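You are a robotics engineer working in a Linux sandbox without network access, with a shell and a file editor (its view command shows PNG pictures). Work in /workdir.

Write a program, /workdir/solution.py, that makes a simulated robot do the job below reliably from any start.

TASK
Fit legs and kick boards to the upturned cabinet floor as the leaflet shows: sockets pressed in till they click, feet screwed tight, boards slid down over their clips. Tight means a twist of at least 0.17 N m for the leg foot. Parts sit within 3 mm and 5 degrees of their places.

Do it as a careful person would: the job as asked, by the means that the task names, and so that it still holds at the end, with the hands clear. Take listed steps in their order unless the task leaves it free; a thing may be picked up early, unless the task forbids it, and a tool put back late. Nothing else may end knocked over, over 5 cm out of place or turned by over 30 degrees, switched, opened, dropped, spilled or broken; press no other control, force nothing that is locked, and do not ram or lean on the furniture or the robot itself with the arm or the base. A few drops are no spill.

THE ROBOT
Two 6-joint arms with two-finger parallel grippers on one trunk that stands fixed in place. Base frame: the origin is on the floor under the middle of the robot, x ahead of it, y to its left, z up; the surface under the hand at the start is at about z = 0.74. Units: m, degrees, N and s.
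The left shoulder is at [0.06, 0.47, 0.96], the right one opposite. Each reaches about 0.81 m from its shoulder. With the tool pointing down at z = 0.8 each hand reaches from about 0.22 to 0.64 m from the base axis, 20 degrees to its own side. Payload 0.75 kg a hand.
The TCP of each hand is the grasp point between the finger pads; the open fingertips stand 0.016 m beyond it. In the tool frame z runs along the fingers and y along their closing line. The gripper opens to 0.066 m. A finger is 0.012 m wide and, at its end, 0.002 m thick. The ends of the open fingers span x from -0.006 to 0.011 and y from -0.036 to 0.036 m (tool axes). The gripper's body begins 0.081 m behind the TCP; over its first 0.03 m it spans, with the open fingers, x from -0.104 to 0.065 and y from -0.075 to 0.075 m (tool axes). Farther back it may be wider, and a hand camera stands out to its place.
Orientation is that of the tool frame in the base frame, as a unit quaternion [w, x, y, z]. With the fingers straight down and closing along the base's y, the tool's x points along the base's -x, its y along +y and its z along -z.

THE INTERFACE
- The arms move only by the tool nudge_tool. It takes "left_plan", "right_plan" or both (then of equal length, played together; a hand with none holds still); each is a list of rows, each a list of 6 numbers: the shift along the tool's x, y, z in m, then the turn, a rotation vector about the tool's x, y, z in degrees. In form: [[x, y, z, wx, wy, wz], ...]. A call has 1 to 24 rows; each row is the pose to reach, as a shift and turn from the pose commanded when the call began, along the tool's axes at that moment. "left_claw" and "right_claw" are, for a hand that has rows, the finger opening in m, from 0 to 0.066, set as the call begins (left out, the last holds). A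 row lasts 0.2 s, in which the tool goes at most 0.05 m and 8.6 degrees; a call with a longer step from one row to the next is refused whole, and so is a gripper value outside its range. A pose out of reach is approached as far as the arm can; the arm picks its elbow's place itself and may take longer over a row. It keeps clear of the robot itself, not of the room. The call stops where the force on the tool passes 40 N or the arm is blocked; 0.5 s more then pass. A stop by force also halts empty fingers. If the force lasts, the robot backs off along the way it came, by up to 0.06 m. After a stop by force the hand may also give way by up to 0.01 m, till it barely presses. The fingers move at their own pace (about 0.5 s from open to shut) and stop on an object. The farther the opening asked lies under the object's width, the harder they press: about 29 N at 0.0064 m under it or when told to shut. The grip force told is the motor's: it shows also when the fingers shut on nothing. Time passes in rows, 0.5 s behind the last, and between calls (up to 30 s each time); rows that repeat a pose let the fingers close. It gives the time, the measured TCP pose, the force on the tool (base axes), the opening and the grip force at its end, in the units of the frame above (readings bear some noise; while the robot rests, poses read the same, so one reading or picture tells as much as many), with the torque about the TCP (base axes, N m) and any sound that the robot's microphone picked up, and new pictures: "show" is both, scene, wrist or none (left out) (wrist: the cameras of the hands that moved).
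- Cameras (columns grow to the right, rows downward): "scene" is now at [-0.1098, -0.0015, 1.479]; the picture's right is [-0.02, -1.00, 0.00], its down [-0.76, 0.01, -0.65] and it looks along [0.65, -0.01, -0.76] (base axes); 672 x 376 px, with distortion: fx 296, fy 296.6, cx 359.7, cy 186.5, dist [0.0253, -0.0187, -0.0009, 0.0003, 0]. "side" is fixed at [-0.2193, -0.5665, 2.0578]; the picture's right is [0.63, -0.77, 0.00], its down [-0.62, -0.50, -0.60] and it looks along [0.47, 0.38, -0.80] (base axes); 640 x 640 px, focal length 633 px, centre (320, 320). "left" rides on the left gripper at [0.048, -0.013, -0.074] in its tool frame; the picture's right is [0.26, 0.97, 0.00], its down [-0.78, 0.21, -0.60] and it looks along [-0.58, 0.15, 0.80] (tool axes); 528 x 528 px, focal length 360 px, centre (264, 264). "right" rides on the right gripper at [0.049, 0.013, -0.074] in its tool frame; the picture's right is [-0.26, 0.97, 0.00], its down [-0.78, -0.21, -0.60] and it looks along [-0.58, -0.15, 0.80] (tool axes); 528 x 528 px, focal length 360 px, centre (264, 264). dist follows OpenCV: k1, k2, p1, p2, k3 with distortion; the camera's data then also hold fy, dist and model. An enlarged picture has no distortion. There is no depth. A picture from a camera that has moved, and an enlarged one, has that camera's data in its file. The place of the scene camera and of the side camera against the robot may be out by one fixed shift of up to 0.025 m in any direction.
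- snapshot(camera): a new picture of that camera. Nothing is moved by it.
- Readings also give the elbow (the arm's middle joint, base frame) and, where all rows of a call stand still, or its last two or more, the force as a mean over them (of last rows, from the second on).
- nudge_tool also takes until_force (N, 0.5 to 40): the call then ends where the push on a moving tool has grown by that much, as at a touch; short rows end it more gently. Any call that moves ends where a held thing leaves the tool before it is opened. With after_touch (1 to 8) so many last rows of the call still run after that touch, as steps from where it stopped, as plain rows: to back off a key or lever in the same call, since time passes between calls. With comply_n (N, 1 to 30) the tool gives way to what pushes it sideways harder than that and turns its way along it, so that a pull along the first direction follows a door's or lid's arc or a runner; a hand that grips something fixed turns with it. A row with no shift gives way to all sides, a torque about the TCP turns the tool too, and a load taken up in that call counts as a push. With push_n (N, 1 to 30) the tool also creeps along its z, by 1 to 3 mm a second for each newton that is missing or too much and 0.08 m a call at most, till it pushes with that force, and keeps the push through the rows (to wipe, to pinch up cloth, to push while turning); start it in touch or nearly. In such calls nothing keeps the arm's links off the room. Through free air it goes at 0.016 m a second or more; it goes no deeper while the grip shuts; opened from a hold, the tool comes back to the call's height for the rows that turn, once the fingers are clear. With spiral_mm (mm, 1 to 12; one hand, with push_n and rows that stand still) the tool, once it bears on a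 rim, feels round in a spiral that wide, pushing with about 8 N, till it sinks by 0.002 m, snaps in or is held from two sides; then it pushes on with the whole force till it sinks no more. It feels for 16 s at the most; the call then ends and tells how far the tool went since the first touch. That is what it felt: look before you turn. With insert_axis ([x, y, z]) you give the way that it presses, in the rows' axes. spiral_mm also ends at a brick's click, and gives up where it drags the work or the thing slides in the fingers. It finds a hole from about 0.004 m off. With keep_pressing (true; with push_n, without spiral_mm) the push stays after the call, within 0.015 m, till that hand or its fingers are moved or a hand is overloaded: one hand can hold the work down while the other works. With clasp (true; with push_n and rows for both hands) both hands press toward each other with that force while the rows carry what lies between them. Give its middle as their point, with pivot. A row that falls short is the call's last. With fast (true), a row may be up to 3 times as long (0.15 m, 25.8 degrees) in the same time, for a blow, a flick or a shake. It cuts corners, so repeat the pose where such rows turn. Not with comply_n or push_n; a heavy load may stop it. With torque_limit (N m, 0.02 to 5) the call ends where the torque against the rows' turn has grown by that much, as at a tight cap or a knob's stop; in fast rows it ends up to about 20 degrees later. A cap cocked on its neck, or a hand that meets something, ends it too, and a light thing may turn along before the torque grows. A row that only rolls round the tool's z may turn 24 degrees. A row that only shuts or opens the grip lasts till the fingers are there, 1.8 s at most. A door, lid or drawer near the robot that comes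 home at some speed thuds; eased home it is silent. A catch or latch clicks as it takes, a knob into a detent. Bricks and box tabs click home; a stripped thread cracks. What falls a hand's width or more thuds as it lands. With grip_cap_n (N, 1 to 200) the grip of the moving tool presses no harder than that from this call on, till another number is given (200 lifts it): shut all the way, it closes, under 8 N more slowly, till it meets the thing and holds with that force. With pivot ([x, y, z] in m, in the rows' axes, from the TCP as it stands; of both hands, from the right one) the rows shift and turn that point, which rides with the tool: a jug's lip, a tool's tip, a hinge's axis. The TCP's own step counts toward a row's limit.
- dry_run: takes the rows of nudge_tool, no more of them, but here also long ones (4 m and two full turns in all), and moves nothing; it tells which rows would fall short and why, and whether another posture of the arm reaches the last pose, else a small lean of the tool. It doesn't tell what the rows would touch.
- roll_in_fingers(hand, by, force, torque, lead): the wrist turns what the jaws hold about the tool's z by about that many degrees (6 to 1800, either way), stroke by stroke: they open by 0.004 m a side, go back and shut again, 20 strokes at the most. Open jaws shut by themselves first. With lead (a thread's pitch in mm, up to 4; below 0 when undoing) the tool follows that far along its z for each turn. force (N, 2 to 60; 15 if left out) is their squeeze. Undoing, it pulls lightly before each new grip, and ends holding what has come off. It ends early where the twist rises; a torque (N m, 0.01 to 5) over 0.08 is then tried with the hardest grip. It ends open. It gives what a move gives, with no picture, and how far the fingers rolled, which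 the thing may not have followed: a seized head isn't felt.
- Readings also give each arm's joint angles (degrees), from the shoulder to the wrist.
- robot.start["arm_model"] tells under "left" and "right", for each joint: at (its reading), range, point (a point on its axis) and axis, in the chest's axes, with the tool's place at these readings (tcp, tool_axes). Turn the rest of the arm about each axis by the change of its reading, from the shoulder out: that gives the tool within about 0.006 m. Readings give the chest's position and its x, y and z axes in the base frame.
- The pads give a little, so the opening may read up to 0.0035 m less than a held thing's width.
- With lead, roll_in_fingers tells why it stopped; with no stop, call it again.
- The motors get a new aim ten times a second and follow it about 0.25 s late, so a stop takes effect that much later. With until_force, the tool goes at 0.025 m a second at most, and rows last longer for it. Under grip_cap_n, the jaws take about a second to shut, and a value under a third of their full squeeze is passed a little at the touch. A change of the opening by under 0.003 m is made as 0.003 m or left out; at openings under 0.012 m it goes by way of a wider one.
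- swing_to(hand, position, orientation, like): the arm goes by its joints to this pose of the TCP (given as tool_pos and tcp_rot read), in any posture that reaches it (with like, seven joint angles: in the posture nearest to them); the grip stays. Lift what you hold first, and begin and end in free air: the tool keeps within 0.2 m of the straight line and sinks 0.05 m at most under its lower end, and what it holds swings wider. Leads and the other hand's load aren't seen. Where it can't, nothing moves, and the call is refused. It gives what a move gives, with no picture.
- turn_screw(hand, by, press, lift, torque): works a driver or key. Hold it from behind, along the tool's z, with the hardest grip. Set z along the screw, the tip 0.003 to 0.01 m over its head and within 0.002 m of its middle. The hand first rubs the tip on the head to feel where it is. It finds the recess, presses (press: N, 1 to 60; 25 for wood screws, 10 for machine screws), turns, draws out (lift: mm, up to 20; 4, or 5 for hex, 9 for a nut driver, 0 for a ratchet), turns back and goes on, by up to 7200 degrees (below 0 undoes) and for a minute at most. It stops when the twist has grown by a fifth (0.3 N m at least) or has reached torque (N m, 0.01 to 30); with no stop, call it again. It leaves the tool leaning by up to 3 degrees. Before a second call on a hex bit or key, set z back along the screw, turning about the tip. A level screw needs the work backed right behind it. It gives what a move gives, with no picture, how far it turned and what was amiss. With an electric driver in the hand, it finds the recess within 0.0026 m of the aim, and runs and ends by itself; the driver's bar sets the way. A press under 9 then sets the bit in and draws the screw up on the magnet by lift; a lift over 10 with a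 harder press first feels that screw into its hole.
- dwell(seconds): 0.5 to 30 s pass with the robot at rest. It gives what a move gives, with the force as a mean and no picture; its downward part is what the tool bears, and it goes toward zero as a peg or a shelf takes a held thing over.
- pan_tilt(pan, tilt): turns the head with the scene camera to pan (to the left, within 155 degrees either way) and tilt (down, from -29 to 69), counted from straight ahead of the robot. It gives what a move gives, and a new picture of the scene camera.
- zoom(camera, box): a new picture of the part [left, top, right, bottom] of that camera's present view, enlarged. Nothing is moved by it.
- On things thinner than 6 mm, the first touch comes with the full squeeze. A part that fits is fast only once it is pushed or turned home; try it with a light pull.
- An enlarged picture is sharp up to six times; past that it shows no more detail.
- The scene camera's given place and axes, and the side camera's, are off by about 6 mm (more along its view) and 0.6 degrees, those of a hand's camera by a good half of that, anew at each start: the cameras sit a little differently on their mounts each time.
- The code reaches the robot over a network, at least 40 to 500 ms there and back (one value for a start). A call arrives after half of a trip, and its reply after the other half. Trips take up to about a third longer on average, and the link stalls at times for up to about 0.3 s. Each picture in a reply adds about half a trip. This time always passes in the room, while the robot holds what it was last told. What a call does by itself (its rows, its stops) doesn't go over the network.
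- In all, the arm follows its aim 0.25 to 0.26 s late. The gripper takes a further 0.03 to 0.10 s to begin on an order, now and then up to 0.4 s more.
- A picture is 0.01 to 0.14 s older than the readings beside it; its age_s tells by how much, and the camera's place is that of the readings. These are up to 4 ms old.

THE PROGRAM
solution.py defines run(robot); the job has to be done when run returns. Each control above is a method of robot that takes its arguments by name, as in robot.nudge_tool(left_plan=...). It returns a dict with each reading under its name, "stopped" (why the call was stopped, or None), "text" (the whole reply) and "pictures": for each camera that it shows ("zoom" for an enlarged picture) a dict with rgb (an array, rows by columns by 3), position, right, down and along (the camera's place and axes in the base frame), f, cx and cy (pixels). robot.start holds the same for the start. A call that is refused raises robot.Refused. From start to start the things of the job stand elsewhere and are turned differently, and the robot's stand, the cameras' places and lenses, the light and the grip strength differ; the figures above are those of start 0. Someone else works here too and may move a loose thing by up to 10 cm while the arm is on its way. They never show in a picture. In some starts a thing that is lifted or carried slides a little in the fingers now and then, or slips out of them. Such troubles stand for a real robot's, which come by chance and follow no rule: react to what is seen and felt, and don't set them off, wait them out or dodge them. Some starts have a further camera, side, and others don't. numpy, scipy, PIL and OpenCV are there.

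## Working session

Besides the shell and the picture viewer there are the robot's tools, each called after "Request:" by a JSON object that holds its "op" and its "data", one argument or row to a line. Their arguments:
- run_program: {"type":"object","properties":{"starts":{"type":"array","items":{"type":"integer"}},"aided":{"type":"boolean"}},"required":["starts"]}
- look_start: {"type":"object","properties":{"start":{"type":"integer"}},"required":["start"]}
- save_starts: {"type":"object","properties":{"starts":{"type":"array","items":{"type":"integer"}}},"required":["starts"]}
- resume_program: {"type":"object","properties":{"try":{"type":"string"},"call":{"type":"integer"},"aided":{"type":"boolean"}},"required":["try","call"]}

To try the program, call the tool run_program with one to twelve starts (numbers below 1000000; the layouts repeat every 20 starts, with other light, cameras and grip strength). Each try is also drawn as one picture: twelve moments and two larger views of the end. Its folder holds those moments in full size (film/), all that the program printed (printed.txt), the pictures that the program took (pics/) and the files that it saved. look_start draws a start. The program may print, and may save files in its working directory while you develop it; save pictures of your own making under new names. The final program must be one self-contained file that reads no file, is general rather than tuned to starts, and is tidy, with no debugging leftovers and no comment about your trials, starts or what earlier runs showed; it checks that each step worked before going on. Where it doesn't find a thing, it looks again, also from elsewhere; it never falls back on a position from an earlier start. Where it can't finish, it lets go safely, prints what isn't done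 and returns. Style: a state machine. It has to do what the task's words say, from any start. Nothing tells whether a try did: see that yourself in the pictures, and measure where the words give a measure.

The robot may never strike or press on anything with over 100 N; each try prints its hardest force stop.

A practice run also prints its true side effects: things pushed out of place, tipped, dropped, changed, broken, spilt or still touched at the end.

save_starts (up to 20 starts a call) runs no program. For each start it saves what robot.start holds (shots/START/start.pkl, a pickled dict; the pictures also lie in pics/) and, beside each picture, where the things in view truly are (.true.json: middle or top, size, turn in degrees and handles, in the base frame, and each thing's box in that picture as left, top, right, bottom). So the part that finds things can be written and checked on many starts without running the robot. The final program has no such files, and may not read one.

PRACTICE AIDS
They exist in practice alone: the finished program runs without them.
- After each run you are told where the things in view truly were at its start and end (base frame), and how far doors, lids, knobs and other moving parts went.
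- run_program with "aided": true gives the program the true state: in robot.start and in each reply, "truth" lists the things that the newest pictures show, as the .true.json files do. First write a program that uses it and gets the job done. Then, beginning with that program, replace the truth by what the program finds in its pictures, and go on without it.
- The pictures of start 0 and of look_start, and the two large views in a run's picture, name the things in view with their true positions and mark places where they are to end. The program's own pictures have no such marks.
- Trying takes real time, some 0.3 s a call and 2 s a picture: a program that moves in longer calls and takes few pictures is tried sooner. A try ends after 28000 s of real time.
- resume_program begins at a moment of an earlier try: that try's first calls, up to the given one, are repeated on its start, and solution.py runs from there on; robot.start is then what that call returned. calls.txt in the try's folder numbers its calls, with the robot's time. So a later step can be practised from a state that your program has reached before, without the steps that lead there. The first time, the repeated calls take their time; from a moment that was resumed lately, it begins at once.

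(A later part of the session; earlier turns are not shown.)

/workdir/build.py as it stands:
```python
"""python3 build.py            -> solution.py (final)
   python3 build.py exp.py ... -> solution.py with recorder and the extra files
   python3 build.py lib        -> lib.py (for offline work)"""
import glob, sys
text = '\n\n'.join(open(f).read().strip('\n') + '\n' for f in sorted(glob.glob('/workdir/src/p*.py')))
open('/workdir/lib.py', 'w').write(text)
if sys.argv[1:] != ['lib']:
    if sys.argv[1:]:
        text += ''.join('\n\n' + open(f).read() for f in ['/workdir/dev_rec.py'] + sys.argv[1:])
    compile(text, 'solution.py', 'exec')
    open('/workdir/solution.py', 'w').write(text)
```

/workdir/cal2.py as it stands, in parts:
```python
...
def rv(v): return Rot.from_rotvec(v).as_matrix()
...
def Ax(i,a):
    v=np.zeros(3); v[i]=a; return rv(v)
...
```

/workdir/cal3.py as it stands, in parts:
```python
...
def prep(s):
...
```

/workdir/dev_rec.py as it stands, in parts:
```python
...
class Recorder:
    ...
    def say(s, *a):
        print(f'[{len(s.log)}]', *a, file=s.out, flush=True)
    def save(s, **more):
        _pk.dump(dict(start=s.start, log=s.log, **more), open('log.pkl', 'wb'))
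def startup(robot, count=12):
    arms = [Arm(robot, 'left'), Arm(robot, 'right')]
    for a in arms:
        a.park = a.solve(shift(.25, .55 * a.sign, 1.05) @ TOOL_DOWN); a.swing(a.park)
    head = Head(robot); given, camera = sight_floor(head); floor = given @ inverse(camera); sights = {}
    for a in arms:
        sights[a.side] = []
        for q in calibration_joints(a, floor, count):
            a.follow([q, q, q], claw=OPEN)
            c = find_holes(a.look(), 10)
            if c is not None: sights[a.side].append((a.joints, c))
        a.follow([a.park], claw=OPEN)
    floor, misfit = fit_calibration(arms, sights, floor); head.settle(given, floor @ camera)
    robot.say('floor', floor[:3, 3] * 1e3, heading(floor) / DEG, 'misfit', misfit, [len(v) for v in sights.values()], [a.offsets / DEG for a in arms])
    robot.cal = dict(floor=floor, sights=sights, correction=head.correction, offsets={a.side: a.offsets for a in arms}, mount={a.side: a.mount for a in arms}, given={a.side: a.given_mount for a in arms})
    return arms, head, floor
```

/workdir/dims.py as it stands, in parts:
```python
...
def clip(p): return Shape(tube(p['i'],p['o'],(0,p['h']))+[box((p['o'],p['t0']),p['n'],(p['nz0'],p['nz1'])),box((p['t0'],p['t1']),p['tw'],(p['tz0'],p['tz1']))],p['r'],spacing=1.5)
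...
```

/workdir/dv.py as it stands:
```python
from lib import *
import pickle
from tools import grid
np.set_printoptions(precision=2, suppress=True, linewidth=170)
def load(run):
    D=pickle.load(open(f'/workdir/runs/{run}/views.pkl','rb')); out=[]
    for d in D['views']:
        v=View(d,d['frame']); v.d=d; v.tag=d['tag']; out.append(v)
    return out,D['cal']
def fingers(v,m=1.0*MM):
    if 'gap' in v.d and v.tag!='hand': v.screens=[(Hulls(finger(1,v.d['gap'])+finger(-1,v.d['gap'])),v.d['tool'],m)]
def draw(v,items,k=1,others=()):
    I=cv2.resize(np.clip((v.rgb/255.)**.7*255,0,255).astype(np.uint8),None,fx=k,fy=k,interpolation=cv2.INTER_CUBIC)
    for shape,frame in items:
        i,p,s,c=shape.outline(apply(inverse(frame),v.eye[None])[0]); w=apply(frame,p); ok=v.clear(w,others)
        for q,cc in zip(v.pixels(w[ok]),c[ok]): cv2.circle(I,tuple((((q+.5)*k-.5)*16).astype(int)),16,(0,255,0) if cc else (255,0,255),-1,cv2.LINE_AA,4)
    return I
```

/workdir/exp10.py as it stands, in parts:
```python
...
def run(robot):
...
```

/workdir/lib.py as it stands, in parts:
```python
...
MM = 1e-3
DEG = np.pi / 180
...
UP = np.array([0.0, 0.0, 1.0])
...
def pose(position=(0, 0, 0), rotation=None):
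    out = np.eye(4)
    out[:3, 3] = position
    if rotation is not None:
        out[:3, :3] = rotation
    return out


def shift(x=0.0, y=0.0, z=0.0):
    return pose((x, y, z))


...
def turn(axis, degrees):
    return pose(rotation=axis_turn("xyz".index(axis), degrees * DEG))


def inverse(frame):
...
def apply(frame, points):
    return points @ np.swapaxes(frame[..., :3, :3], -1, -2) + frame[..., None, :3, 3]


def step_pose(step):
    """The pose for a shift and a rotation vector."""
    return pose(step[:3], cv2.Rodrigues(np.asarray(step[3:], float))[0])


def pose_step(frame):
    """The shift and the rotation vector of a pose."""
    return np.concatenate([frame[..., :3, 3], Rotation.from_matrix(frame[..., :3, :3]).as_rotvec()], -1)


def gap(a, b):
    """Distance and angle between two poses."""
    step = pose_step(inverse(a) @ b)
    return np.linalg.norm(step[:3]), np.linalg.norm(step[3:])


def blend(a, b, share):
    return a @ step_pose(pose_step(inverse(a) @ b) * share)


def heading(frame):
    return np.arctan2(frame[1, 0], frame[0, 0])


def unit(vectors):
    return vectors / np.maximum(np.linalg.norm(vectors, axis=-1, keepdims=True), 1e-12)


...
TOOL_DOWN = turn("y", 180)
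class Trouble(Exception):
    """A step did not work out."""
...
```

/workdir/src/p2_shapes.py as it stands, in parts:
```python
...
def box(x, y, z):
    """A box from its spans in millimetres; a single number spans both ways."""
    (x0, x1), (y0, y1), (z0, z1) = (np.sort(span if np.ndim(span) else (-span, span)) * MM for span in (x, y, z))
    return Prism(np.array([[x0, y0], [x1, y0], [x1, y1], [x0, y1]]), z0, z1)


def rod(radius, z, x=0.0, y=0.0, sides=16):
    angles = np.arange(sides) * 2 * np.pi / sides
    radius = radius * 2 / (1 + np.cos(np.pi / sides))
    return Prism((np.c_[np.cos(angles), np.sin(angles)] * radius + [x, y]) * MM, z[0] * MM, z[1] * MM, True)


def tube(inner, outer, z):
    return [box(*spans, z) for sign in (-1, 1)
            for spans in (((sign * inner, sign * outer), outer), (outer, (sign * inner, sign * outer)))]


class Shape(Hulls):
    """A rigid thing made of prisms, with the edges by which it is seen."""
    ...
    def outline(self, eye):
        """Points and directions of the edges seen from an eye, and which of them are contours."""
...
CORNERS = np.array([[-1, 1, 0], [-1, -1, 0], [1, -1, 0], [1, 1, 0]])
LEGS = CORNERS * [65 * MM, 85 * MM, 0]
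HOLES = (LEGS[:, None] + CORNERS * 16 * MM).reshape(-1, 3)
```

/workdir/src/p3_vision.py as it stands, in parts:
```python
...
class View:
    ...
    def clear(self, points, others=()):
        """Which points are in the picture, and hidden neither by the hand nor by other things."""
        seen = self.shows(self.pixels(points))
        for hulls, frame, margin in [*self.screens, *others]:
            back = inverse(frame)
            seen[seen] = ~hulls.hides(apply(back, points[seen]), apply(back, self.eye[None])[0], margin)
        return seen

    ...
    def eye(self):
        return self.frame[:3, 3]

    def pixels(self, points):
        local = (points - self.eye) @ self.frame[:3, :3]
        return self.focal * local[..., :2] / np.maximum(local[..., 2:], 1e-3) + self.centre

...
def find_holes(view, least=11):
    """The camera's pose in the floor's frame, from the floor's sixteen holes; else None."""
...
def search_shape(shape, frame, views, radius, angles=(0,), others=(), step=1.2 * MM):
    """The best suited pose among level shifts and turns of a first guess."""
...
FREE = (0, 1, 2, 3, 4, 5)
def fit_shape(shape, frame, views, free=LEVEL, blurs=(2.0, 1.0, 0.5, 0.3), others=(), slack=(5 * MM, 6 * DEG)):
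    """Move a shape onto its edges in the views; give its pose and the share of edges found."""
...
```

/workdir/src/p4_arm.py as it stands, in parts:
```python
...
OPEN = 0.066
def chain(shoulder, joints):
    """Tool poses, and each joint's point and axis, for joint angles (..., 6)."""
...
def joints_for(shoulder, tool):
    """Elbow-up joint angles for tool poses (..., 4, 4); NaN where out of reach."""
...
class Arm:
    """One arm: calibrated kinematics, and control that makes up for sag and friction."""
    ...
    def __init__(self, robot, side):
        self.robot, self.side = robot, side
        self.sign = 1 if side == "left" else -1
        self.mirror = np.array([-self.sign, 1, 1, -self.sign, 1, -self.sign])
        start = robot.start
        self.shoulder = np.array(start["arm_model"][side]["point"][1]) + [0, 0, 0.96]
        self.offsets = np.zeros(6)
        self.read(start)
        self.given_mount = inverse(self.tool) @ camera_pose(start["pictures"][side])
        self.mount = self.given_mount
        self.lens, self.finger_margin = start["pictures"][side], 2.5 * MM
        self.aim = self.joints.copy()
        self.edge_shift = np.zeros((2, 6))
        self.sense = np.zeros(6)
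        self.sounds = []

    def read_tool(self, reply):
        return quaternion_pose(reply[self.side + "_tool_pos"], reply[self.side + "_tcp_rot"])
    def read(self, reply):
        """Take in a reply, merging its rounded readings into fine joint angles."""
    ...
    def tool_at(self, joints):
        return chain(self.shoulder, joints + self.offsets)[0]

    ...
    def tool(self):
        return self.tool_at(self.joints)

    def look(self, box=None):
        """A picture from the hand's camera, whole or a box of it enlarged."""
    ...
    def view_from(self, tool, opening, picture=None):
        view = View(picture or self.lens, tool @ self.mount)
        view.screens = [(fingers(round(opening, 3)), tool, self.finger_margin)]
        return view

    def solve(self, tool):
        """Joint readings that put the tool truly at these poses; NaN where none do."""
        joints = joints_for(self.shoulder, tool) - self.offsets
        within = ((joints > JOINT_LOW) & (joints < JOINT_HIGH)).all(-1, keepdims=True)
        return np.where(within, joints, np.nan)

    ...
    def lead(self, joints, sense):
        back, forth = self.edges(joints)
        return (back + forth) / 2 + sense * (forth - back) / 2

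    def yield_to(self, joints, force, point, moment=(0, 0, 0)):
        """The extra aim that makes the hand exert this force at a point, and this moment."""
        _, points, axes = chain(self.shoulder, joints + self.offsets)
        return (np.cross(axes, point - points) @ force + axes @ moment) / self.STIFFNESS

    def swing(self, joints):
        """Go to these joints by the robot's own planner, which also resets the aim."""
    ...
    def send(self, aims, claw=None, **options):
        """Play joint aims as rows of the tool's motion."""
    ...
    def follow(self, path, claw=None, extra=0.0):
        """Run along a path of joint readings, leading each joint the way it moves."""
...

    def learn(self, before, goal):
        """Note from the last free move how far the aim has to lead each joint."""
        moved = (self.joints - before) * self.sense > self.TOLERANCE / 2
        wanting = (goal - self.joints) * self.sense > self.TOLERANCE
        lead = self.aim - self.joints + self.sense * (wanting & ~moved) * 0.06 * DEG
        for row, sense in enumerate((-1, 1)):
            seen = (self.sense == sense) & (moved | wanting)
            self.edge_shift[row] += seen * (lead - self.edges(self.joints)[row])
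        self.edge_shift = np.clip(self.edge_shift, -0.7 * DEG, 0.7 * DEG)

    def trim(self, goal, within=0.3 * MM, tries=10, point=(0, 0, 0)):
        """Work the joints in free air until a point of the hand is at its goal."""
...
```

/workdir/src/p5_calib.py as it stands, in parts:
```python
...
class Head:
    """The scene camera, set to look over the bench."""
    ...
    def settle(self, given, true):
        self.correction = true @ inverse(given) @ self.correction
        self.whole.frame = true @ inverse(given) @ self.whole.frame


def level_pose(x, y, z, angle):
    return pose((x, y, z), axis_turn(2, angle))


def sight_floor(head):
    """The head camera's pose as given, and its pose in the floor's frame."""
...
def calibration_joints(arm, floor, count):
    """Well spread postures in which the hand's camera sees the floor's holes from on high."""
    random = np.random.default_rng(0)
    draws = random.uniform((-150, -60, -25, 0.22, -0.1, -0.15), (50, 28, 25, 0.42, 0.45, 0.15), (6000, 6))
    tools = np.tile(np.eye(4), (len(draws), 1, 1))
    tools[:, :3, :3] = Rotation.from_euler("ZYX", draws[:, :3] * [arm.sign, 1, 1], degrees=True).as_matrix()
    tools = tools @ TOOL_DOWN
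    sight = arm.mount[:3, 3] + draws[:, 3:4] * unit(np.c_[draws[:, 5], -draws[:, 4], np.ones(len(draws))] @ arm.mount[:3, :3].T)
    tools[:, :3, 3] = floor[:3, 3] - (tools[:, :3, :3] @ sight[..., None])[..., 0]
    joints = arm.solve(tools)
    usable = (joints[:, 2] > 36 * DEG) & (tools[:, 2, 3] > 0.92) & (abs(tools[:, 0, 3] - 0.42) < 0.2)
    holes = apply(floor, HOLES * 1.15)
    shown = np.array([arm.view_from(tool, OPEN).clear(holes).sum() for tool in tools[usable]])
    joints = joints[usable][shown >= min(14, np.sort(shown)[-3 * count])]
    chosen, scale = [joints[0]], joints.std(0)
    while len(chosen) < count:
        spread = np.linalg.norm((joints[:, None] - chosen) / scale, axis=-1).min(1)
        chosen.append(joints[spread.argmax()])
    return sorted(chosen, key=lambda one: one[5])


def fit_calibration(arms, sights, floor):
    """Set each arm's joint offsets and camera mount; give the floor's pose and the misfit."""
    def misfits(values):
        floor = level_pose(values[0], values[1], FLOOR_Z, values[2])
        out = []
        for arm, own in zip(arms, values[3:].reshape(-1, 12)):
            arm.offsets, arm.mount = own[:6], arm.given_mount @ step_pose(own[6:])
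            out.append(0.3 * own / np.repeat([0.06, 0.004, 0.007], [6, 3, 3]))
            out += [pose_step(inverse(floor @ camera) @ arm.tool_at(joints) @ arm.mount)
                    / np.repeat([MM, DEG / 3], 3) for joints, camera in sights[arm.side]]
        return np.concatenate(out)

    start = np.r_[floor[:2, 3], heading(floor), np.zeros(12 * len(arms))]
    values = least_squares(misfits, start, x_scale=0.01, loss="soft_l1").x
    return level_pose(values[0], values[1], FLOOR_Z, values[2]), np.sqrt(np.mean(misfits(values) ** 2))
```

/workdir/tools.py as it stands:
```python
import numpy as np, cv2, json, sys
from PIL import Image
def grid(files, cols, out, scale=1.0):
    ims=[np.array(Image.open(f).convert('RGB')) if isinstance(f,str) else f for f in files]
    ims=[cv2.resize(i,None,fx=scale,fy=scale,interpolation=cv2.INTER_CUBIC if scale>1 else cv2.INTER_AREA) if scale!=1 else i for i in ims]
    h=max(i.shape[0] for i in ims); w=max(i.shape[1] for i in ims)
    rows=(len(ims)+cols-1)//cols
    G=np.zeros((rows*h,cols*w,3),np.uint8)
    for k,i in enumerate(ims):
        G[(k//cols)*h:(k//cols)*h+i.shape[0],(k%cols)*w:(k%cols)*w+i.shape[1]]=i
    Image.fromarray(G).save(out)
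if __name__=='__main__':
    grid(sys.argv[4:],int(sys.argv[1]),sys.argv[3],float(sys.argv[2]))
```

View /workdir/tmp/a.png

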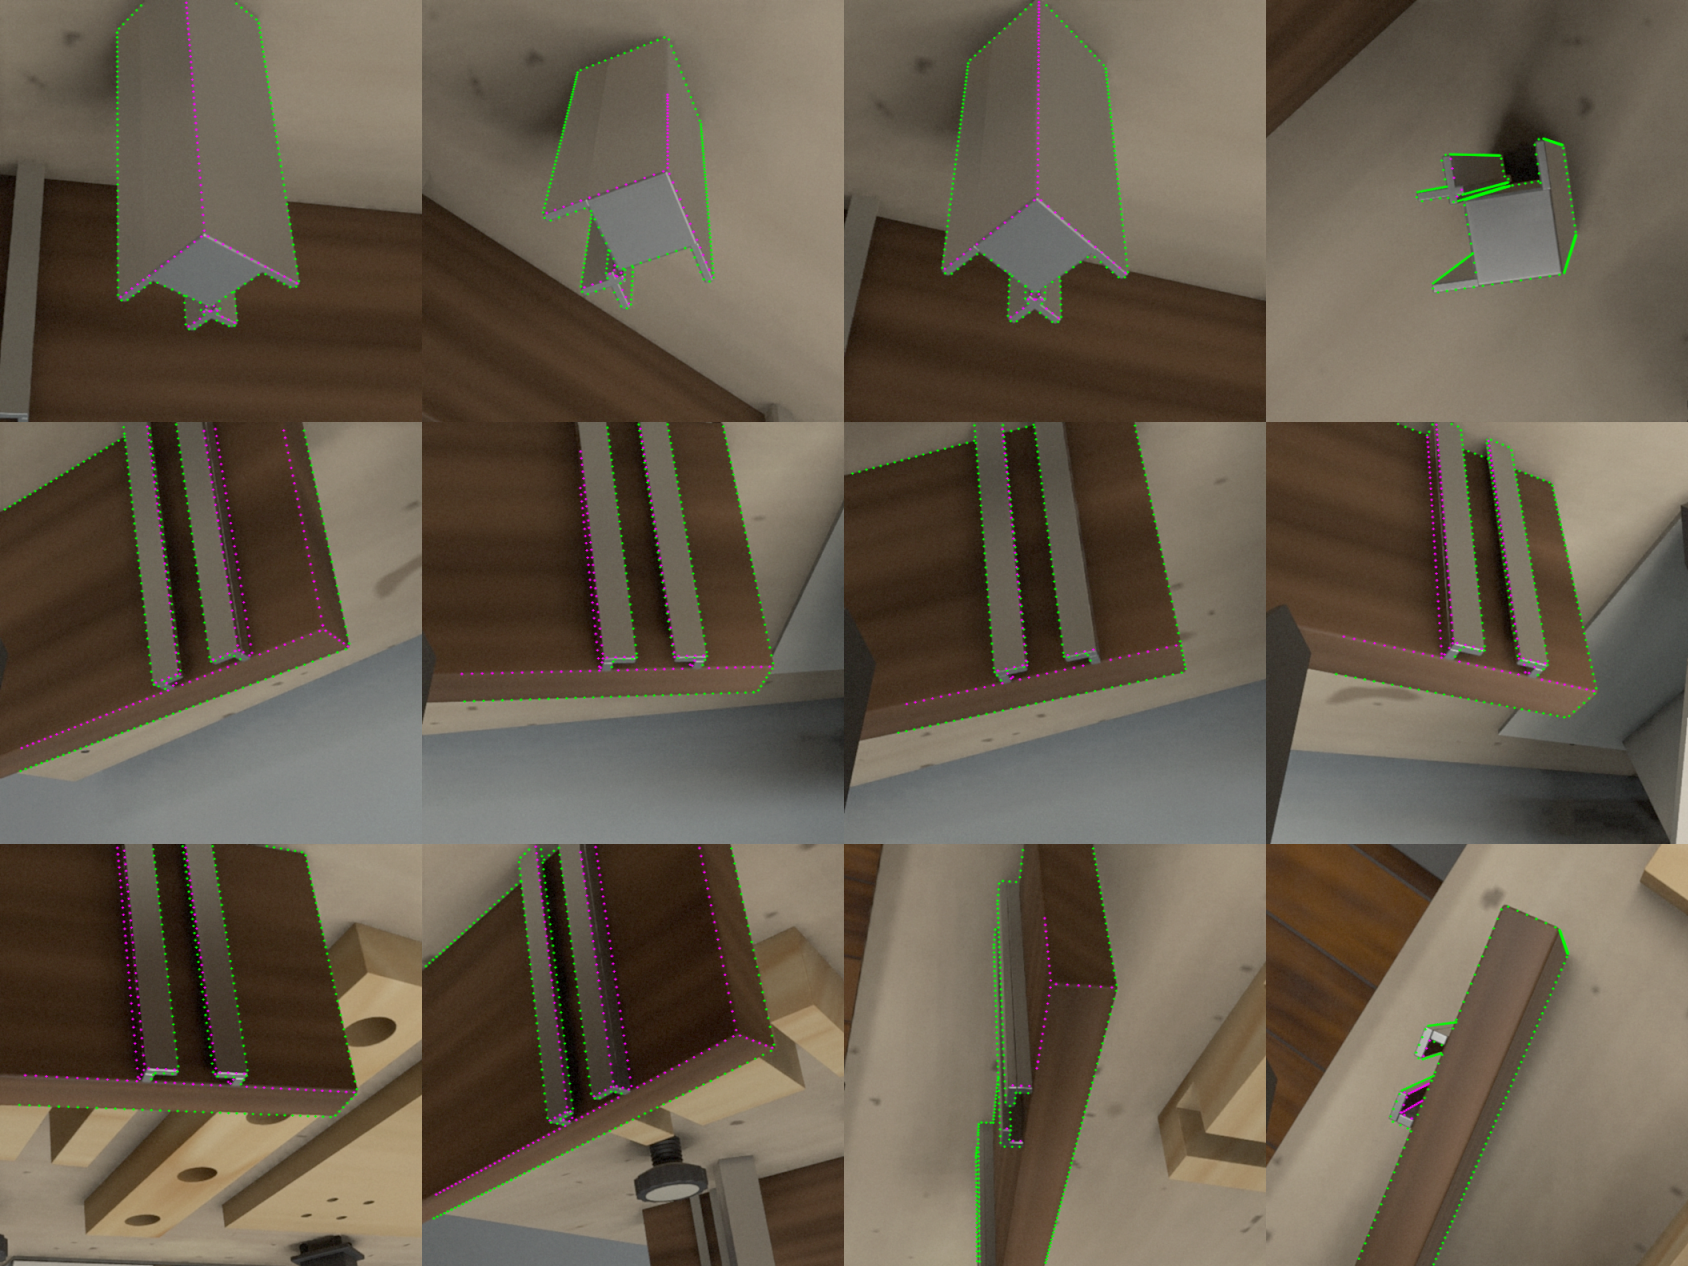

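```bash
cd /workdir
cat >> src/p2_shapes.py <<'EOF'


def board(length, rails):
    strips = [box((x + side * inner, x + side * 13.4), y, (0, 90))
              for x in rails for side in (-1, 1) for inner, y in ((10.8, (0, 4.2)), (4.9, (4.2, 6.7)))]
    return Shape([box(length / 2, (-16, 0), (0, 90))] + strips, 0.4, spacing=2.5)


SOCKET = Shape([box(27, 27, (11, 16))] + tube(15.7, 20.6, (16, 40))
               + [rod(4, (0, 11), 16 * x, 16 * y, 8) for x, y, _ in CORNERS], 1.1)
POST = Shape([box(15, 15, (0, 80))], 0.9, [(11.4, 0, 0, 80)])
CLIP = Shape(tube(15.7, 19, (0, 14)) + [box((19, 32.5), 4, (3, 11)), box((32.5, 35), 10, (0, 14))], 0.7, spacing=1.5)
FOOT = Shape([rod(10, (0, 26)), rod(24.1, (26, 38))], 0.5, [(18.1, 0, 0, 38)])
LONG_BOARD = board(270, (-70, 100))
SHORT_BOARD = board(215, (-72.5, 57.5))
TRIM = Shape([box((-10.6, 7.6), (-10.6, 7.6), (0, 90))]
             + [box(*spans[::way], (0, 90)) for way in (1, -1)
                for spans in (((-10.6, -8.7), (7.6, 17.2)), ((8.7, 10.6), (7.6, 17.2)))], 0.2)
EOF
python3 build.py lib; cat >> dv.py <<'EOF'
KIND={'leg socket':(SOCKET,0),'leg post':(POST,0),'kick board clip':(CLIP,270),'leg foot':(FOOT,0),'corner trim':(TRIM,90),'long kick board':(LONG_BOARD,0),'short kick board':(SHORT_BOARD,0)}
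def true_pose(t):
    S,k=KIND[t['name']]; return S,level_pose(*t['centre'],(t['yaw']+k)*DEG)@pose(-S.middle)
EOF
python3 - <<'EOF'
from dv import *
import time
for run in('012_start0','013_start0'):
  V,cal=load(run); T=[v for v in V if v.tag=='tile']; truth={}
  for v in T:
    for t in v.d['truth']: truth[(t['name'],tuple(t['centre']))]=t
  E=[];P=[]; items=[]; t0=time.time()
  for t in truth.values():
    S,f=true_pose(t); c=np.array(t['centre']); v=min(T,key=lambda v:abs((v.pixels(c)-v.size/2)/v.size).max())
    g,s=search_shape(S,f,[v],.008); g,sh=fit_shape(S,g,[v],blurs=(1.5,1,.6)); items.append((S,g))
    e=(apply(g,S.middle[None])[0]-c)*1e3; E.append(e[:2]); P.append(c[:2])
    if run[2]=='3': print(t['name'],c,e[:2],round(((heading(g)-heading(f))/DEG+180)%360-180,1),round(s,2),round(sh,2))
  E=np.array(E);P=np.array(P)-cal['floor'][:2,3]; A=np.zeros((len(E)*2,3)); A[::2,0]=1;A[1::2,1]=1;A[::2,2]=-P[:,1];A[1::2,2]=P[:,0]
  x=np.linalg.lstsq(A,E.ravel())[0]; print('frame error',x[:2],x[2]/1e3/DEG,'rms',(E.ravel()-A@x).std(),'true floor',cal['floor'][:2,3]*1e3-x[:2],heading(cal['floor'])/DEG-x[2]/1e3/DEG,time.time()-t0, v.focal)
grid([draw(v,items) for v in T[:4]+T[6:]],2,'tmp/a.png')
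EOF
```

```text
frame error [ 0.32 -2.64] -0.441041140948468 rms 0.4180513230246817 true floor [480.13  49.97] -0.01698041872567657 0.22861313819885254 1221.3
leg post [0.67 0.34 0.78] [ 0.29 -2.23] 0.7 0.59 0.7
leg post [0.28 0.14 0.78] [-0.59 -0.23] 0.4 0.66 0.84
leg post [0.47 0.5  0.78] [ 1.29 -0.96] -2.9 0.67 0.73
leg post [0.61 0.28 0.78] [-0.84 -1.64] -1.5 0.59 0.69
kick board clip [0.57 0.42 0.75] [ 0.89 -1.97] -0.0 0.69 0.75
kick board clip [0.43 0.42 0.75] [ 0.5  -0.83] -0.1 0.65 0.72
kick board clip [0.31 0.56 0.75] [1.9  0.14] -0.6 0.65 0.7
kick board clip [0.76 0.39 0.75] [-0.4  -3.37] -0.3 0.35 0.45
long kick board [ 0.73 -0.41  0.79] [-4.84 -1.89] -0.3 0.69 0.7
short kick board [ 0.31 -0.34  0.79] [-3.46  0.16] -0.2 0.71 0.7
corner trim [ 0.66 -0.42  0.79] [-3.85 -2.1 ] -0.1 0.36 0.56
leg socket [0.34 0.25 0.76] [-0.02 -0.11] -0.4 0.68 0.76
leg socket [0.31 0.37 0.76] [ 0.68 -0.36] -0.5 0.66 0.76
leg socket [0.67 0.05 0.76] [-1.53 -1.96] -0.6 0.58 0.67
leg socket [0.5  0.26 0.76] [-0.04 -1.76] -0.3 0.63 0.77
leg foot [ 0.56 -0.42  0.76] [-5.1  -1.54] 5.8 0.65 0.76
frame error [-1.55 -1.09] -0.34881145890686654 rms 0.3945807009959061 true floor [480.11  50.  ] -0.01883695546329195 0.2255568504333496 1233.4
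```

View /workdir/tmp/a.png

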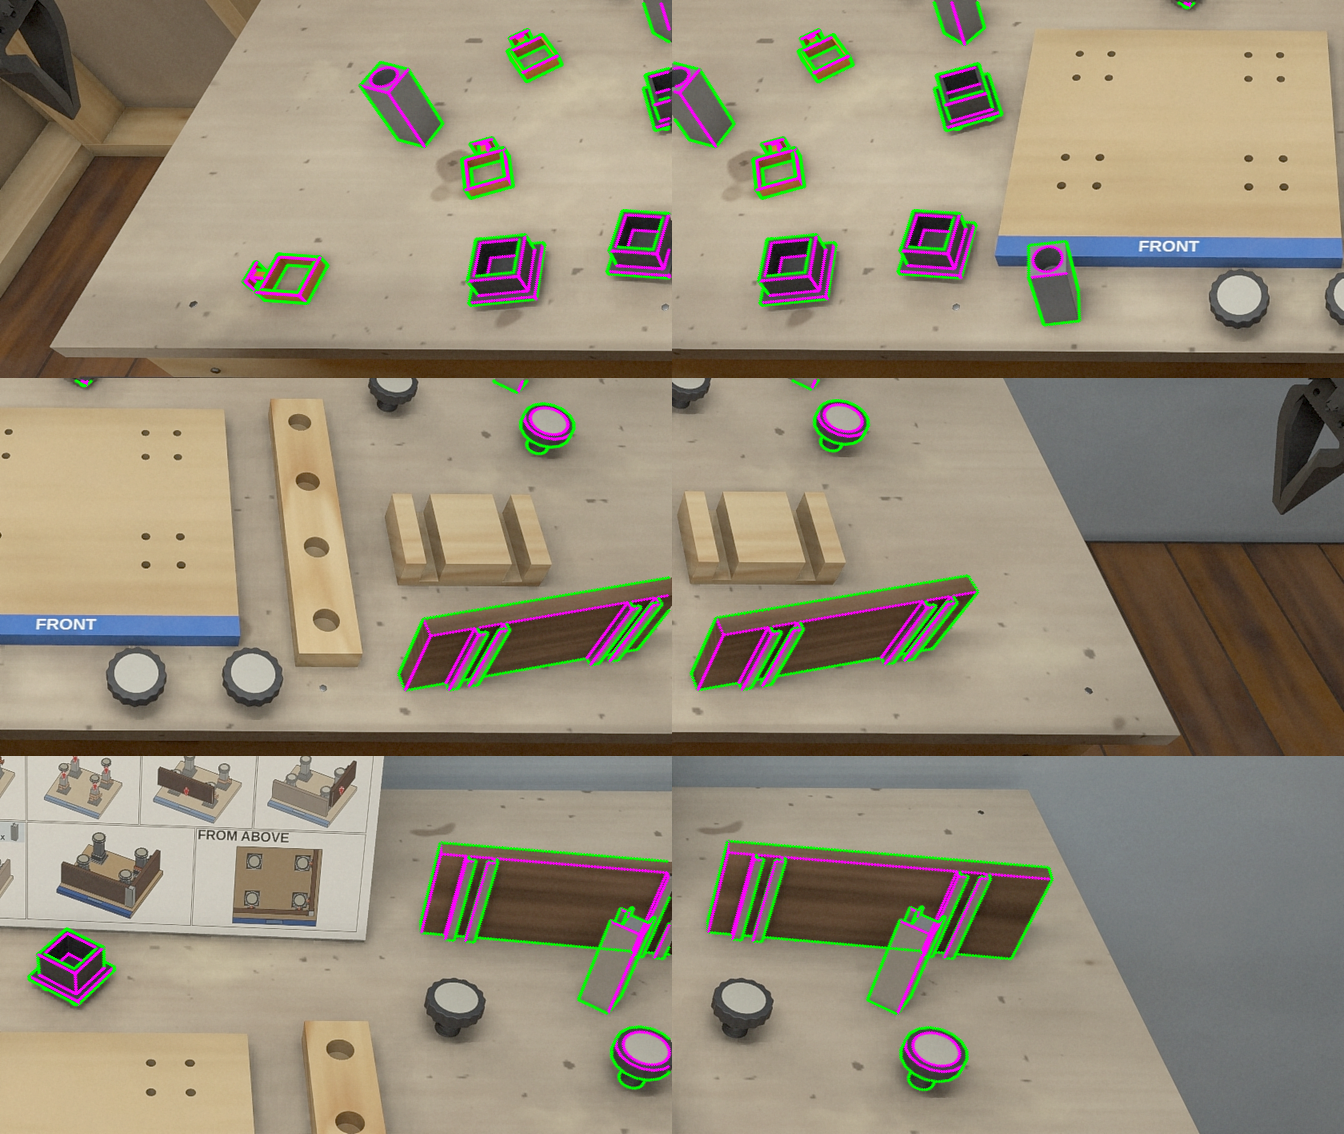

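```bash
cd /workdir && cat > cal5.py <<'EOF'
from cal3 import *
import lib
def fk2(h,q,e):
    sg=1 if h=='left' else -1
    p=np.array([.06,.47*sg,.96])+e[:3]; R=rv(np.r_[e[3:5],0])@Ax(2,q[0])@Ax(0,e[8])
    R=R@Ax(1,q[1]); p=p+R@[.06,e[9],.3+e[5]]; R=R@Ax(0,e[10])@Ax(2,e[11])@Ax(1,q[2]-np.pi/2)
    p=p+R@[.3+e[6],0,e[7]]; R=R@Ax(0,q[3])@Ax(2,e[12])@Ax(1,q[4])@Ax(2,e[13]); p=p+R@[0,e[14],e[15]]; R=R@Ax(0,q[5])
    return p+R@[.1997,0,0],R@FL
def fit2(V,use,fl,grav=0,back=0):
  for h in V:
    def res(y,raw=False):
        e=np.zeros(16); e[use]=y[24:]; out=[]; Rf=Ax(2,fl[3]); tf=fl[:3]
        for v in V[h]:
            p,R=fk2(h,v['q']+y[:6]+grav*y[12:18]*v['tau']+back*y[18:24]*np.tanh(v['tau']/.05),e); Rc=R@v['Rc']@rv(y[6:9]); tc=p+R@(v['tc']+y[9:12])
            out.append(np.r_[(Rf@v['t']+tf-tc)*1e3,Rot.from_matrix(Rf@v['R']@Rc.T).as_rotvec(degrees=True)*3])
        if raw: return np.array(out)/[1,1,1,3,3,3]
        return np.r_[np.ravel(out),y/np.r_[[.06]*6,[.006]*3,[.004]*3,[.01]*12,[.005]*len(use)]*.2]
    y=least_squares(res,np.zeros(24+len(use)),x_scale=.01).x; e=res(y,True)
    print(h[0],'rms %.2f %.3f'%(np.sqrt((e[:,:3]**2).mean()),np.sqrt((e[:,3:]**2).mean())),np.round(np.degrees(y[:6]),2),np.round(y[9:12]*1e3,1),np.round(y[24:]*1e3,1),np.round(np.degrees(y[12:18]),2) if grav else '',np.round(np.degrees(y[18:24]),2) if back else '')
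np.set_printoptions(linewidth=250)
for s in(0,20):
    V=prep(s); fl=np.array([.48,.05,.758,0])
    for use,g,b in(([0,1],0,0),([0,1,2,3,4],0,0),(list(range(16)),0,0),([0,1,2],1,0),([0,1,2],1,1)): fit2(V,use,fl,g,b)
EOF
python3 cal5.py
```

```text
Traceback (most recent call last):
  File "/workdir/cal5.py", line 23, in <module>
    for use,g,b in(([0,1],0,0),([0,1,2,3,4],0,0),(list(range(16)),0,0),([0,1,2],1,0),([0,1,2],1,1)): fit2(V,use,fl,g,b)
                                                                                                     ~~~~^^^^^^^^^^^^^^
  File "/workdir/cal5.py", line 18, in fit2
    y=least_squares(res,np.zeros(24+len(use)),x_scale=.01).x; e=res(y,True)
      ~~~~~~~~~~~~~^^^^^^^^^^^^^^^^^^^^^^^^^^^^^^^^^^^^^^^
  File "/workdir/cal5.py", line 14, in res
    p,R=fk2(h,v['q']+y[:6]+grav*y[12:18]*v['tau']+back*y[18:24]*np.tanh(v['tau']/.05),e); Rc=R@v['Rc']@rv(y[6:9]); tc=p+R@(v['tc']+y[9:12])
        ~~~^^^^^^^^^^^^^^^^^^^^^^^^^^^^^^^^^^^^^^^^^^^^^^^^^^^^^^^^^^^^^^^^^^^^^^^^^^^^^
  File "/workdir/cal5.py", line 8, in fk2
    return p+R@[.1997,0,0],R@FL
                             ^^
NameError: name 'FL' is not defined. Did you mean: 'fl'?
```

```bash
cd /workdir && sed -i 's/^import lib/FL=np.array([[0,0,1],[0,1,0],[-1,0,0.]])/' cal5.py && python3 cal5.py 2>&1 | tail -22
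```

```text
l rms 33.86 14.076 [  79.91 -221.2   154.97    1.53  -77.07  238.64] [-53.   21.    3.2] [ 453.2 -556.1]  
r rms 0.36 0.086 [-0.44 -0.2   0.25  1.67  1.37  0.65] [-1.8  2.1 -4.7] [ 5.6 -2.4]  
l rms 32.95 2.906 [-109.9   134.34  -71.65   -2.74  -23.67  -22.06] [-115.2  -77.9  209.3] [ 757.  -833.4 -576.2 1797.6 1481.3]  
r rms 0.27 0.081 [-0.4   0.03  0.22  1.57  1.32  0.67] [-1.8  2.1 -4.5] [ 5.5 -2.7  0.6  4.2  0.4]  
l rms 2.31 1.586 [-59.39   4.86 -24.68   3.95   0.72  27.98] [-100.2   28.4 -225.4] [  -26.6   -21.1    -6.4 -1377.1 -2358.7  -600.7  -599.6   -15.4   -77.4    41.8    65.1   -80.5   -21.     22.    -17.6    10. ]  
r rms 0.26 0.077 [-0.38  0.03  0.2   1.52  1.3   0.8 ] [-1.7  2.2 -5.4] [ 6.7 -1.8  1.3  3.3  0.7 -1.1 -0.5 -0.3 -0.5 -0.3 -0.4  1.4  0.4  1.4 -0.2 -0.2]  
l rms 23.83 6.295 [-92.22 -62.43  34.56   5.38 -52.44 216.5 ] [   8.7  -37.5 -106.7] [ 495.5 -539.4 -522. ] [ -0.     0.91  68.63 -86.4   57.1  110.88] 
r rms 0.35 0.082 [-0.45  0.    0.63  1.67  1.34  0.63] [-1.7  2.  -4.1] [ 5.2 -2.7  1.3] [-0.   -0.01 -0.13  0.02  0.26  0.32] 
l rms 35.98 28.346 [ -84.5   -75.91 -113.78    0.49  -84.3    -2.76] [ -55.   -22.  -240.2] [ 490.  -447.   147.1] [   0.     -5.19   80.53 -259.64   55.63   15.21] [  0.    -2.11  -3.16  -0.11  22.67 248.22]
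r rms 0.35 0.082 [-0.45  0.01  0.65  1.68  1.34  0.64] [-1.7  2.  -4. ] [ 5.2 -2.7  1.3] [-0.   -0.01 -0.15 -0.09  0.21  0.  ] [0.   0.   0.02 0.04 0.01 0.09]
l rms 48.18 12.498 [-97.07 -91.93 247.22   3.15  10.2   -3.33] [-104.2   -9.4 -237.5] [ 638.4 -707.7]  
r rms 0.34 0.121 [-0.5  -0.23  0.26  1.62  1.42  0.61] [-2.4  0.4  0.5] [ 5.4 -2. ]  
l rms 31.52 2.694 [-104.39  138.5   -74.3    -0.97  -21.87    3.91] [-148.   -34.2  164.6] [ 726.2 -819.4 -557.9 1776.2 1464.2]  
r rms 0.29 0.122 [-0.47 -0.04  0.24  1.54  1.37  0.63] [-2.4  0.5  0.7] [ 5.3 -2.2  0.4  3.6  0. ]  
l rms 2.29 1.689 [-68.15   2.64 -25.34   3.21   0.74  13.63] [-104.7   12.7 -233. ] [  -27.    -10.4     8.2 -1477.1 -2255.9  -598.1  -609.     -7.1   -25.7    19.3    13.5   -47.9   -20.6    19.3   -18.      8.3]  
r rms 0.27 0.116 [-0.36 -0.15  0.24  1.55  1.41  0.55] [-2.5  0.5  1.7] [ 4.3 -3.2  0.9  2.1  1.   0.7  0.6 -0.2  1.6  0.3  1.6 -3.6  0.7 -1.5 -0.   0.4]  
l rms 18.69 8.168 [  82.59 -231.55   75.08  176.33  -59.5    84.6 ] [ -91.8   50.  -214. ] [ 554.3 -607.2  168.4] [ -0.    -2.76  32.67 -56.1  167.06  62.45] 
r rms 0.33 0.121 [-0.49 -0.35  0.72  1.62  1.41  0.62] [-2.3  0.4  0.8] [ 5.4 -2.1  0.3] [-0.    0.02 -0.13 -0.01  0.05  0.45] 
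l rms 26.12 7.772 [-86.89  14.37  10.53  -2.51 -59.61 156.14] [ 56.   58.8 352.2] [ 455.6 -479.9 -403.9] [-0.   13.77 27.43 20.31 83.81  2.15] [  0.     0.4    0.29 -11.5   -3.02  35.05]
r rms 0.33 0.119 [-0.5  -0.31  0.69  1.62  1.41  0.61] [-2.3  0.4  0.8] [ 5.4 -2.1  0.4] [-0.    0.01 -0.13  0.22 -0.    0.  ] [-0.   -0.01  0.02 -0.08  0.01  0.12]
```

```bash
cd /workdir
python3 - <<'EOF'
s=open('/workdir/src/p4_arm.py').read()
s=s.replace("        self.offsets = np.zeros(6)\n","        self.offsets, self.base = np.zeros(6), np.eye(4)\n")
s=s.replace("return chain(self.shoulder, joints + self.offsets)[0]","return self.base @ chain(self.shoulder, joints + self.offsets)[0]")
s=s.replace("joints = joints_for(self.shoulder, tool) - self.offsets","joints = joints_for(self.shoulder, inverse(self.base) @ tool) - self.offsets")
s=s.replace('''    def learn(self''','''    def line(self, goal, step=8 * MM, start=None):
        """Joint readings along a straight line of the tool."""
        start = self.tool if start is None else start
        distance, angle = gap(start, goal)
        count = int(max(distance / step, angle / (step * 3))) + 1
        path = self.solve(np.array([blend(start, goal, (k + 1) / count) for k in range(count)]))
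        if np.isnan(path).any():
            raise Trouble(f"the {self.side} arm cannot reach that far")
        return path

    def learn(self''')
open('/workdir/src/p4_arm.py','w').write(s)
s=open('/workdir/src/p5_calib.py').read()
s=s.replace("values[3:].reshape(-1, 12)","values[3:].reshape(-1, 17)").replace("np.zeros(12 * len(arms))","np.zeros(17 * len(arms))")
s=s.replace("step_pose(own[6:])\n","step_pose(own[6:12])\n            arm.base = pose(arm.shoulder) @ step_pose(np.r_[own[12:], 0]) @ pose(-arm.shoulder)\n")
s=s.replace("np.repeat([0.06, 0.004, 0.007], [6, 3, 3]))","np.repeat([0.05, 0.003, 0.006, 0.003, 0.0015, 0.003], [6, 3, 3, 2, 1, 2]))")
s=s.replace('''            out += [pose_step(inverse(floor @ camera) @ arm.tool_at(joints) @ arm.mount)
                    / np.repeat([MM, DEG / 3], 3) for joints, camera in sights[arm.side]]
''','''            if sights[arm.side]:
                joints, cameras = map(np.array, zip(*sights[arm.side]))
                steps = pose_step(inverse(floor @ cameras) @ arm.tool_at(joints) @ arm.mount)
                out.append((steps / np.repeat([MM, DEG / 3], 3)).ravel())
''')
s=s.replace('''    holes = apply(floor, HOLES * 1.15)
''','''    usable &= unit((tools @ arm.mount)[:, :3, 3] - floor[:3, 3])[:, 2] > 0.62
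    holes = apply(floor, HOLES * 1.15)
''')
s=s.replace('''    start = np.r_[floor[:2, 3]''','''    rough = floor
    start = np.r_[floor[:2, 3]''').replace("        out = []\n","        out = [0.3 * (values[:2] - rough[:2, 3]) / 0.03]\n")
s+='''

def calibrate(head, arms, count=12):
    """Calibrate both arms and the head on the floor's holes; give the floor's pose."""
    given, camera = sight_floor(head)
    floor, sights = given @ inverse(camera), {arm.side: [] for arm in arms}
    for arm in arms:
        unread = []
        for joints in calibration_joints(arm, floor, count):
            arm.follow([joints] * 3, claw=OPEN)
            view = arm.look()
            unread.append((arm.joints, view))
            for joints, view in unread[::-1]:
                view.frame = arm.tool_at(joints) @ arm.mount
                seen = find_holes(view, least=10)
                if seen is not None:
                    sights[arm.side].append((joints, seen))
                    unread = [one for one in unread if one[1] is not view]
                    floor, misfit = fit_calibration(arms, sights, floor)
        arm.follow([arm.rest])
        if len(sights[arm.side]) < 5:
            raise Trouble(f"the {arm.side} hand's camera did not make out the floor's holes")
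    head.settle(given, floor @ camera)
    head.sights, head.misfit = sights, misfit
    return floor
'''
open('/workdir/src/p5_calib.py','w').write(s)
s=open('/workdir/src/p4_arm.py').read()
s=s.replace("        self.sounds = []\n","        self.sounds = []\n        self.rest = self.solve(shift(0.25, 0.55 * self.sign, 1.05) @ TOOL_DOWN)\n")
open('/workdir/src/p4_arm.py','w').write(s)
s=open('/workdir/dev_rec.py').read()
s=s[:s.index('def startup')]+'''def startup(robot):
    arms = [Arm(robot, 'left'), Arm(robot, 'right')]
    for a in arms: a.swing(a.rest)
    head = Head(robot); floor = calibrate(head, arms)
    robot.say('floor', floor[:3, 3] * 1e3, heading(floor) / DEG, 'misfit', head.misfit, [len(v) for v in head.sights.values()], [a.offsets / DEG for a in arms], [pose_step(inverse(a.given_mount) @ a.mount) * 1e3 for a in arms])
    return arms, head, floor
KIND={'leg socket':(SOCKET,0),'leg post':(POST,0),'kick board clip':(CLIP,270),'leg foot':(FOOT,0),'corner trim':(TRIM,90),'long kick board':(LONG_BOARD,0),'short kick board':(SHORT_BOARD,0)}
def true_pose(t):
    S,k=KIND[t['name']]; return S,level_pose(*t['centre'],(t['yaw']+k)*DEG)@pose(-S.middle)
def overlay(v,items,others=()):
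    I=np.clip((v.rgb/255.)**.7*255,0,255).astype(np.uint8)
    for shape,frame in items:
        i,p,s,c=shape.outline(apply(inverse(frame),v.eye[None])[0]); w=apply(frame,p); ok=v.clear(w,others)
        for q,cc in zip(v.pixels(w[ok]),c[ok]): cv2.circle(I,tuple((q*16).astype(int)),14,(0,255,0) if cc else (255,0,255),-1,cv2.LINE_AA,4)
    return I
def shot(robot,v,items,others=()):
    cv2.imwrite(f'v{len(robot.log):04d}.jpg',overlay(v,items,others)[...,::-1])
def mmdeg(T): return pose_step(T)*np.repeat([1e3,1/DEG],3)
def extra(r): return [l for l in r['text'].split('\\n') if not l.startswith(('left','right','chest','head','time'))]
'''
open('/workdir/dev_rec.py','w').write(s)
EOF
cat > xlib.py <<'EOF'
def grip_pose(point, yaw, tilt): return pose(np.array(point) * MM) @ turn('z', yaw) @ turn('y', -tilt) @ TOOL_DOWN
def look_at(a, points, margin=.012):
    v = a.view_from(a.tool, a.opening); p = v.pixels(points); m = margin * v.focal / np.linalg.norm(points.mean(0) - v.eye)
    half = np.clip(np.ptp(p, axis=0).max() / 2 + m, 44, 264); c = np.clip((p.min(0) + p.max(0)) / 2, half, 528 - half)
    return a.look(np.r_[c - half, c + half].round().astype(int).tolist())
def pick(robot, a, S, f, G, width=OPEN):
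    hover = shift(z=.045) @ f @ G
    a.follow([a.solve(shift(z=.08) @ hover)], claw=width); a.follow(a.line(hover, .03)); a.trim(a.solve(hover), 2 * MM, 1)
    v = look_at(a, apply(f, S.corners)); g, s = search_shape(S, f, [v], .008); g, sh = fit_shape(S, g, [v], blurs=(1, .5, .3)); shot(robot, v, [(S, g)])
    robot.say('seen', mmdeg(inverse(f) @ g), round(s, 2), round(sh, 2))
    a.follow(a.line(g @ G, .012)); e = a.trim(a.solve(g @ G), 1.2 * MM, 4); robot.say('at grasp', mmdeg(inverse(g @ G) @ a.tool))
    held = inverse(a.tool) @ g; a.send([a.aim] * 4, claw=0); robot.say('shut', a.opening, a.grip, mmdeg(inverse(g @ G) @ a.tool), extra(a.last))
    a.follow(a.line(shift(z=.04) @ a.tool, .015)); return in_hand(robot, a, S, held)
def in_hand(robot, a, S, held, others=()):
    v = look_at(a, apply(a.tool @ held, S.corners)); f = a.tool @ held
    g, s = search_shape(S, f, [v], .004, others=others); g, sh = fit_shape(S, g, [v], FREE, (1.5, 1, .5, .3, .2), others); shot(robot, v, [(S, g)])
    robot.say('in hand', mmdeg(inverse(f) @ g), round(sh, 2)); return inverse(a.tool) @ g
def press(a, tool, newtons, rows=3, moment=(0, 0, 0), side=(0, 0, 0)):
    q = a.solve(tool); a.send([q + a.lead(q, a.sense) + a.yield_to(q, -newtons * UP + side, tool[:3, 3], np.array(moment))] * rows)
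EOF
cat > exp11.py <<'EOF'
def run(robot):
    robot = Recorder(robot)
    try:
        (a, b), head, floor = startup(robot)
        f = level_pose(.335, .252, .74, -4 * DEG); held = pick(robot, a, SOCKET, f, grip_pose((0, 0, 34), 0, 0))
        seat = floor @ pose(LEGS[0]) @ shift(z=-.011)
        a.follow([a.solve(shift(z=.04) @ seat @ inverse(held))])
        def err(): return mmdeg(inverse(seat) @ a.tool @ held)
        for dx, dy in ((0, 0), (1.5, 0), (0, -2), (3, 0)):
            T = shift(dx * MM, dy * MM, .015) @ seat @ inverse(held)
            a.follow(a.line(T, .008)); n = len(robot.log); a.trim(a.solve(T), .4 * MM, 8); robot.say('TRY', dx, dy, 'hover', err(), len(robot.log) - n)
            held = in_hand(robot, a, SOCKET, held)
            a.follow(a.line(shift(z=-.005) @ T, .002)); robot.say('  down', err(), a.force)
            for F in (2, 4, 6):
                press(a, shift(z=-.005) @ T, F); robot.say('  press', F, err(), a.force, extra(a.last))
            if dx == 3: break
            a.follow(a.line(shift(z=.012) @ T, .005))
        in_hand(robot, a, SOCKET, held)
        r = robot.nudge_tool(left_plan=[[0] * 6] * 3, push_n=20, spiral_mm=4); a.read(r); robot.say('spiral', err(), a.force, r['time_s'], r['stopped'], extra(r))
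        held = in_hand(robot, a, SOCKET, held); robot.say(err())
        r = robot.nudge_tool(left_plan=[[0] * 6] * 3, left_claw=.066); a.read(r); robot.say('open', err(), a.force, extra(r))
        a.swing(a.solve(shift(z=.06) @ a.tool)); v = head.look(apply(seat, SOCKET.corners)); shot(robot, v, [(SOCKET, seat)])
    except Exception:
        print(_tb.format_exc()[-700:])
    robot.save()
EOF
python3 build.py xlib.py exp11.py
```

```text
(no output)
```

Request:
{"op": "run_program", "data": {
  "starts": [0],
  "aided": true
}}

```text
start 0: the program ran to its end; ended at 168 s after 133 calls; force stops 0; side effects: none; picture: runs/014_start0/film.png
truly, at the start (base frame, m): leg post middle [0.671, 0.342, 0.78], turned -5.0 degrees; leg post middle [0.285, 0.141, 0.78], turned -83.0 degrees; leg post middle [0.472, 0.499, 0.78], turned 76.0 degrees; leg post middle [0.61, 0.279, 0.78], turned -123.0 degrees; kick board clip middle [0.569, 0.416, 0.747], turned 128.0 degrees; kick board clip middle [0.427, 0.42, 0.747], turned 111.0 degrees; kick board clip middle [0.307, 0.559, 0.747], turned 176.0 degrees; kick board clip middle [0.756, 0.391, 0.747], turned -66.0 degrees; long kick board middle [0.731, -0.405, 0.785], turned 83.0 degrees; short kick board middle [0.308, -0.344, 0.785], turned 101.0 degrees; corner trim middle [0.658, -0.416, 0.785], turned -128.0 degrees; leg socket middle [0.335, 0.252, 0.76], turned -94.0 degrees; leg socket middle [0.309, 0.366, 0.76], turned -83.0 degrees; leg socket middle [0.671, 0.05, 0.76], turned -35.0 degrees; leg socket middle [0.501, 0.255, 0.76], turned -158.0 degrees; leg foot middle [0.563, -0.42, 0.759], turned -98.0 degrees
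truly, at the end (base frame, m): leg post middle [0.671, 0.342, 0.78], turned -5.0 degrees; leg post middle [0.285, 0.141, 0.78], turned -83.0 degrees; leg post middle [0.472, 0.499, 0.78], turned 76.0 degrees; leg post middle [0.61, 0.279, 0.78], turned -123.0 degrees; kick board clip middle [0.569, 0.416, 0.747], turned 128.0 degrees; kick board clip middle [0.427, 0.42, 0.747], turned 111.0 degrees; kick board clip middle [0.307, 0.559, 0.747], turned 176.0 degrees; kick board clip middle [0.756, 0.391, 0.747], turned -66.0 degrees; long kick board middle [0.731, -0.405, 0.785], turned 83.0 degrees; short kick board middle [0.308, -0.344, 0.785], turned 101.0 degrees; corner trim middle [0.658, -0.416, 0.785], turned -128.0 degrees; leg socket middle [0.417, 0.135, 0.767], turned -90.0 degrees; leg socket middle [0.309, 0.366, 0.76], turned -83.0 degrees; leg socket middle [0.671, 0.05, 0.76], turned -35.0 degrees; leg socket middle [0.501, 0.255, 0.76], turned -158.0 degrees; leg foot middle [0.563, -0.42, 0.759], turned -98.0 degrees
```

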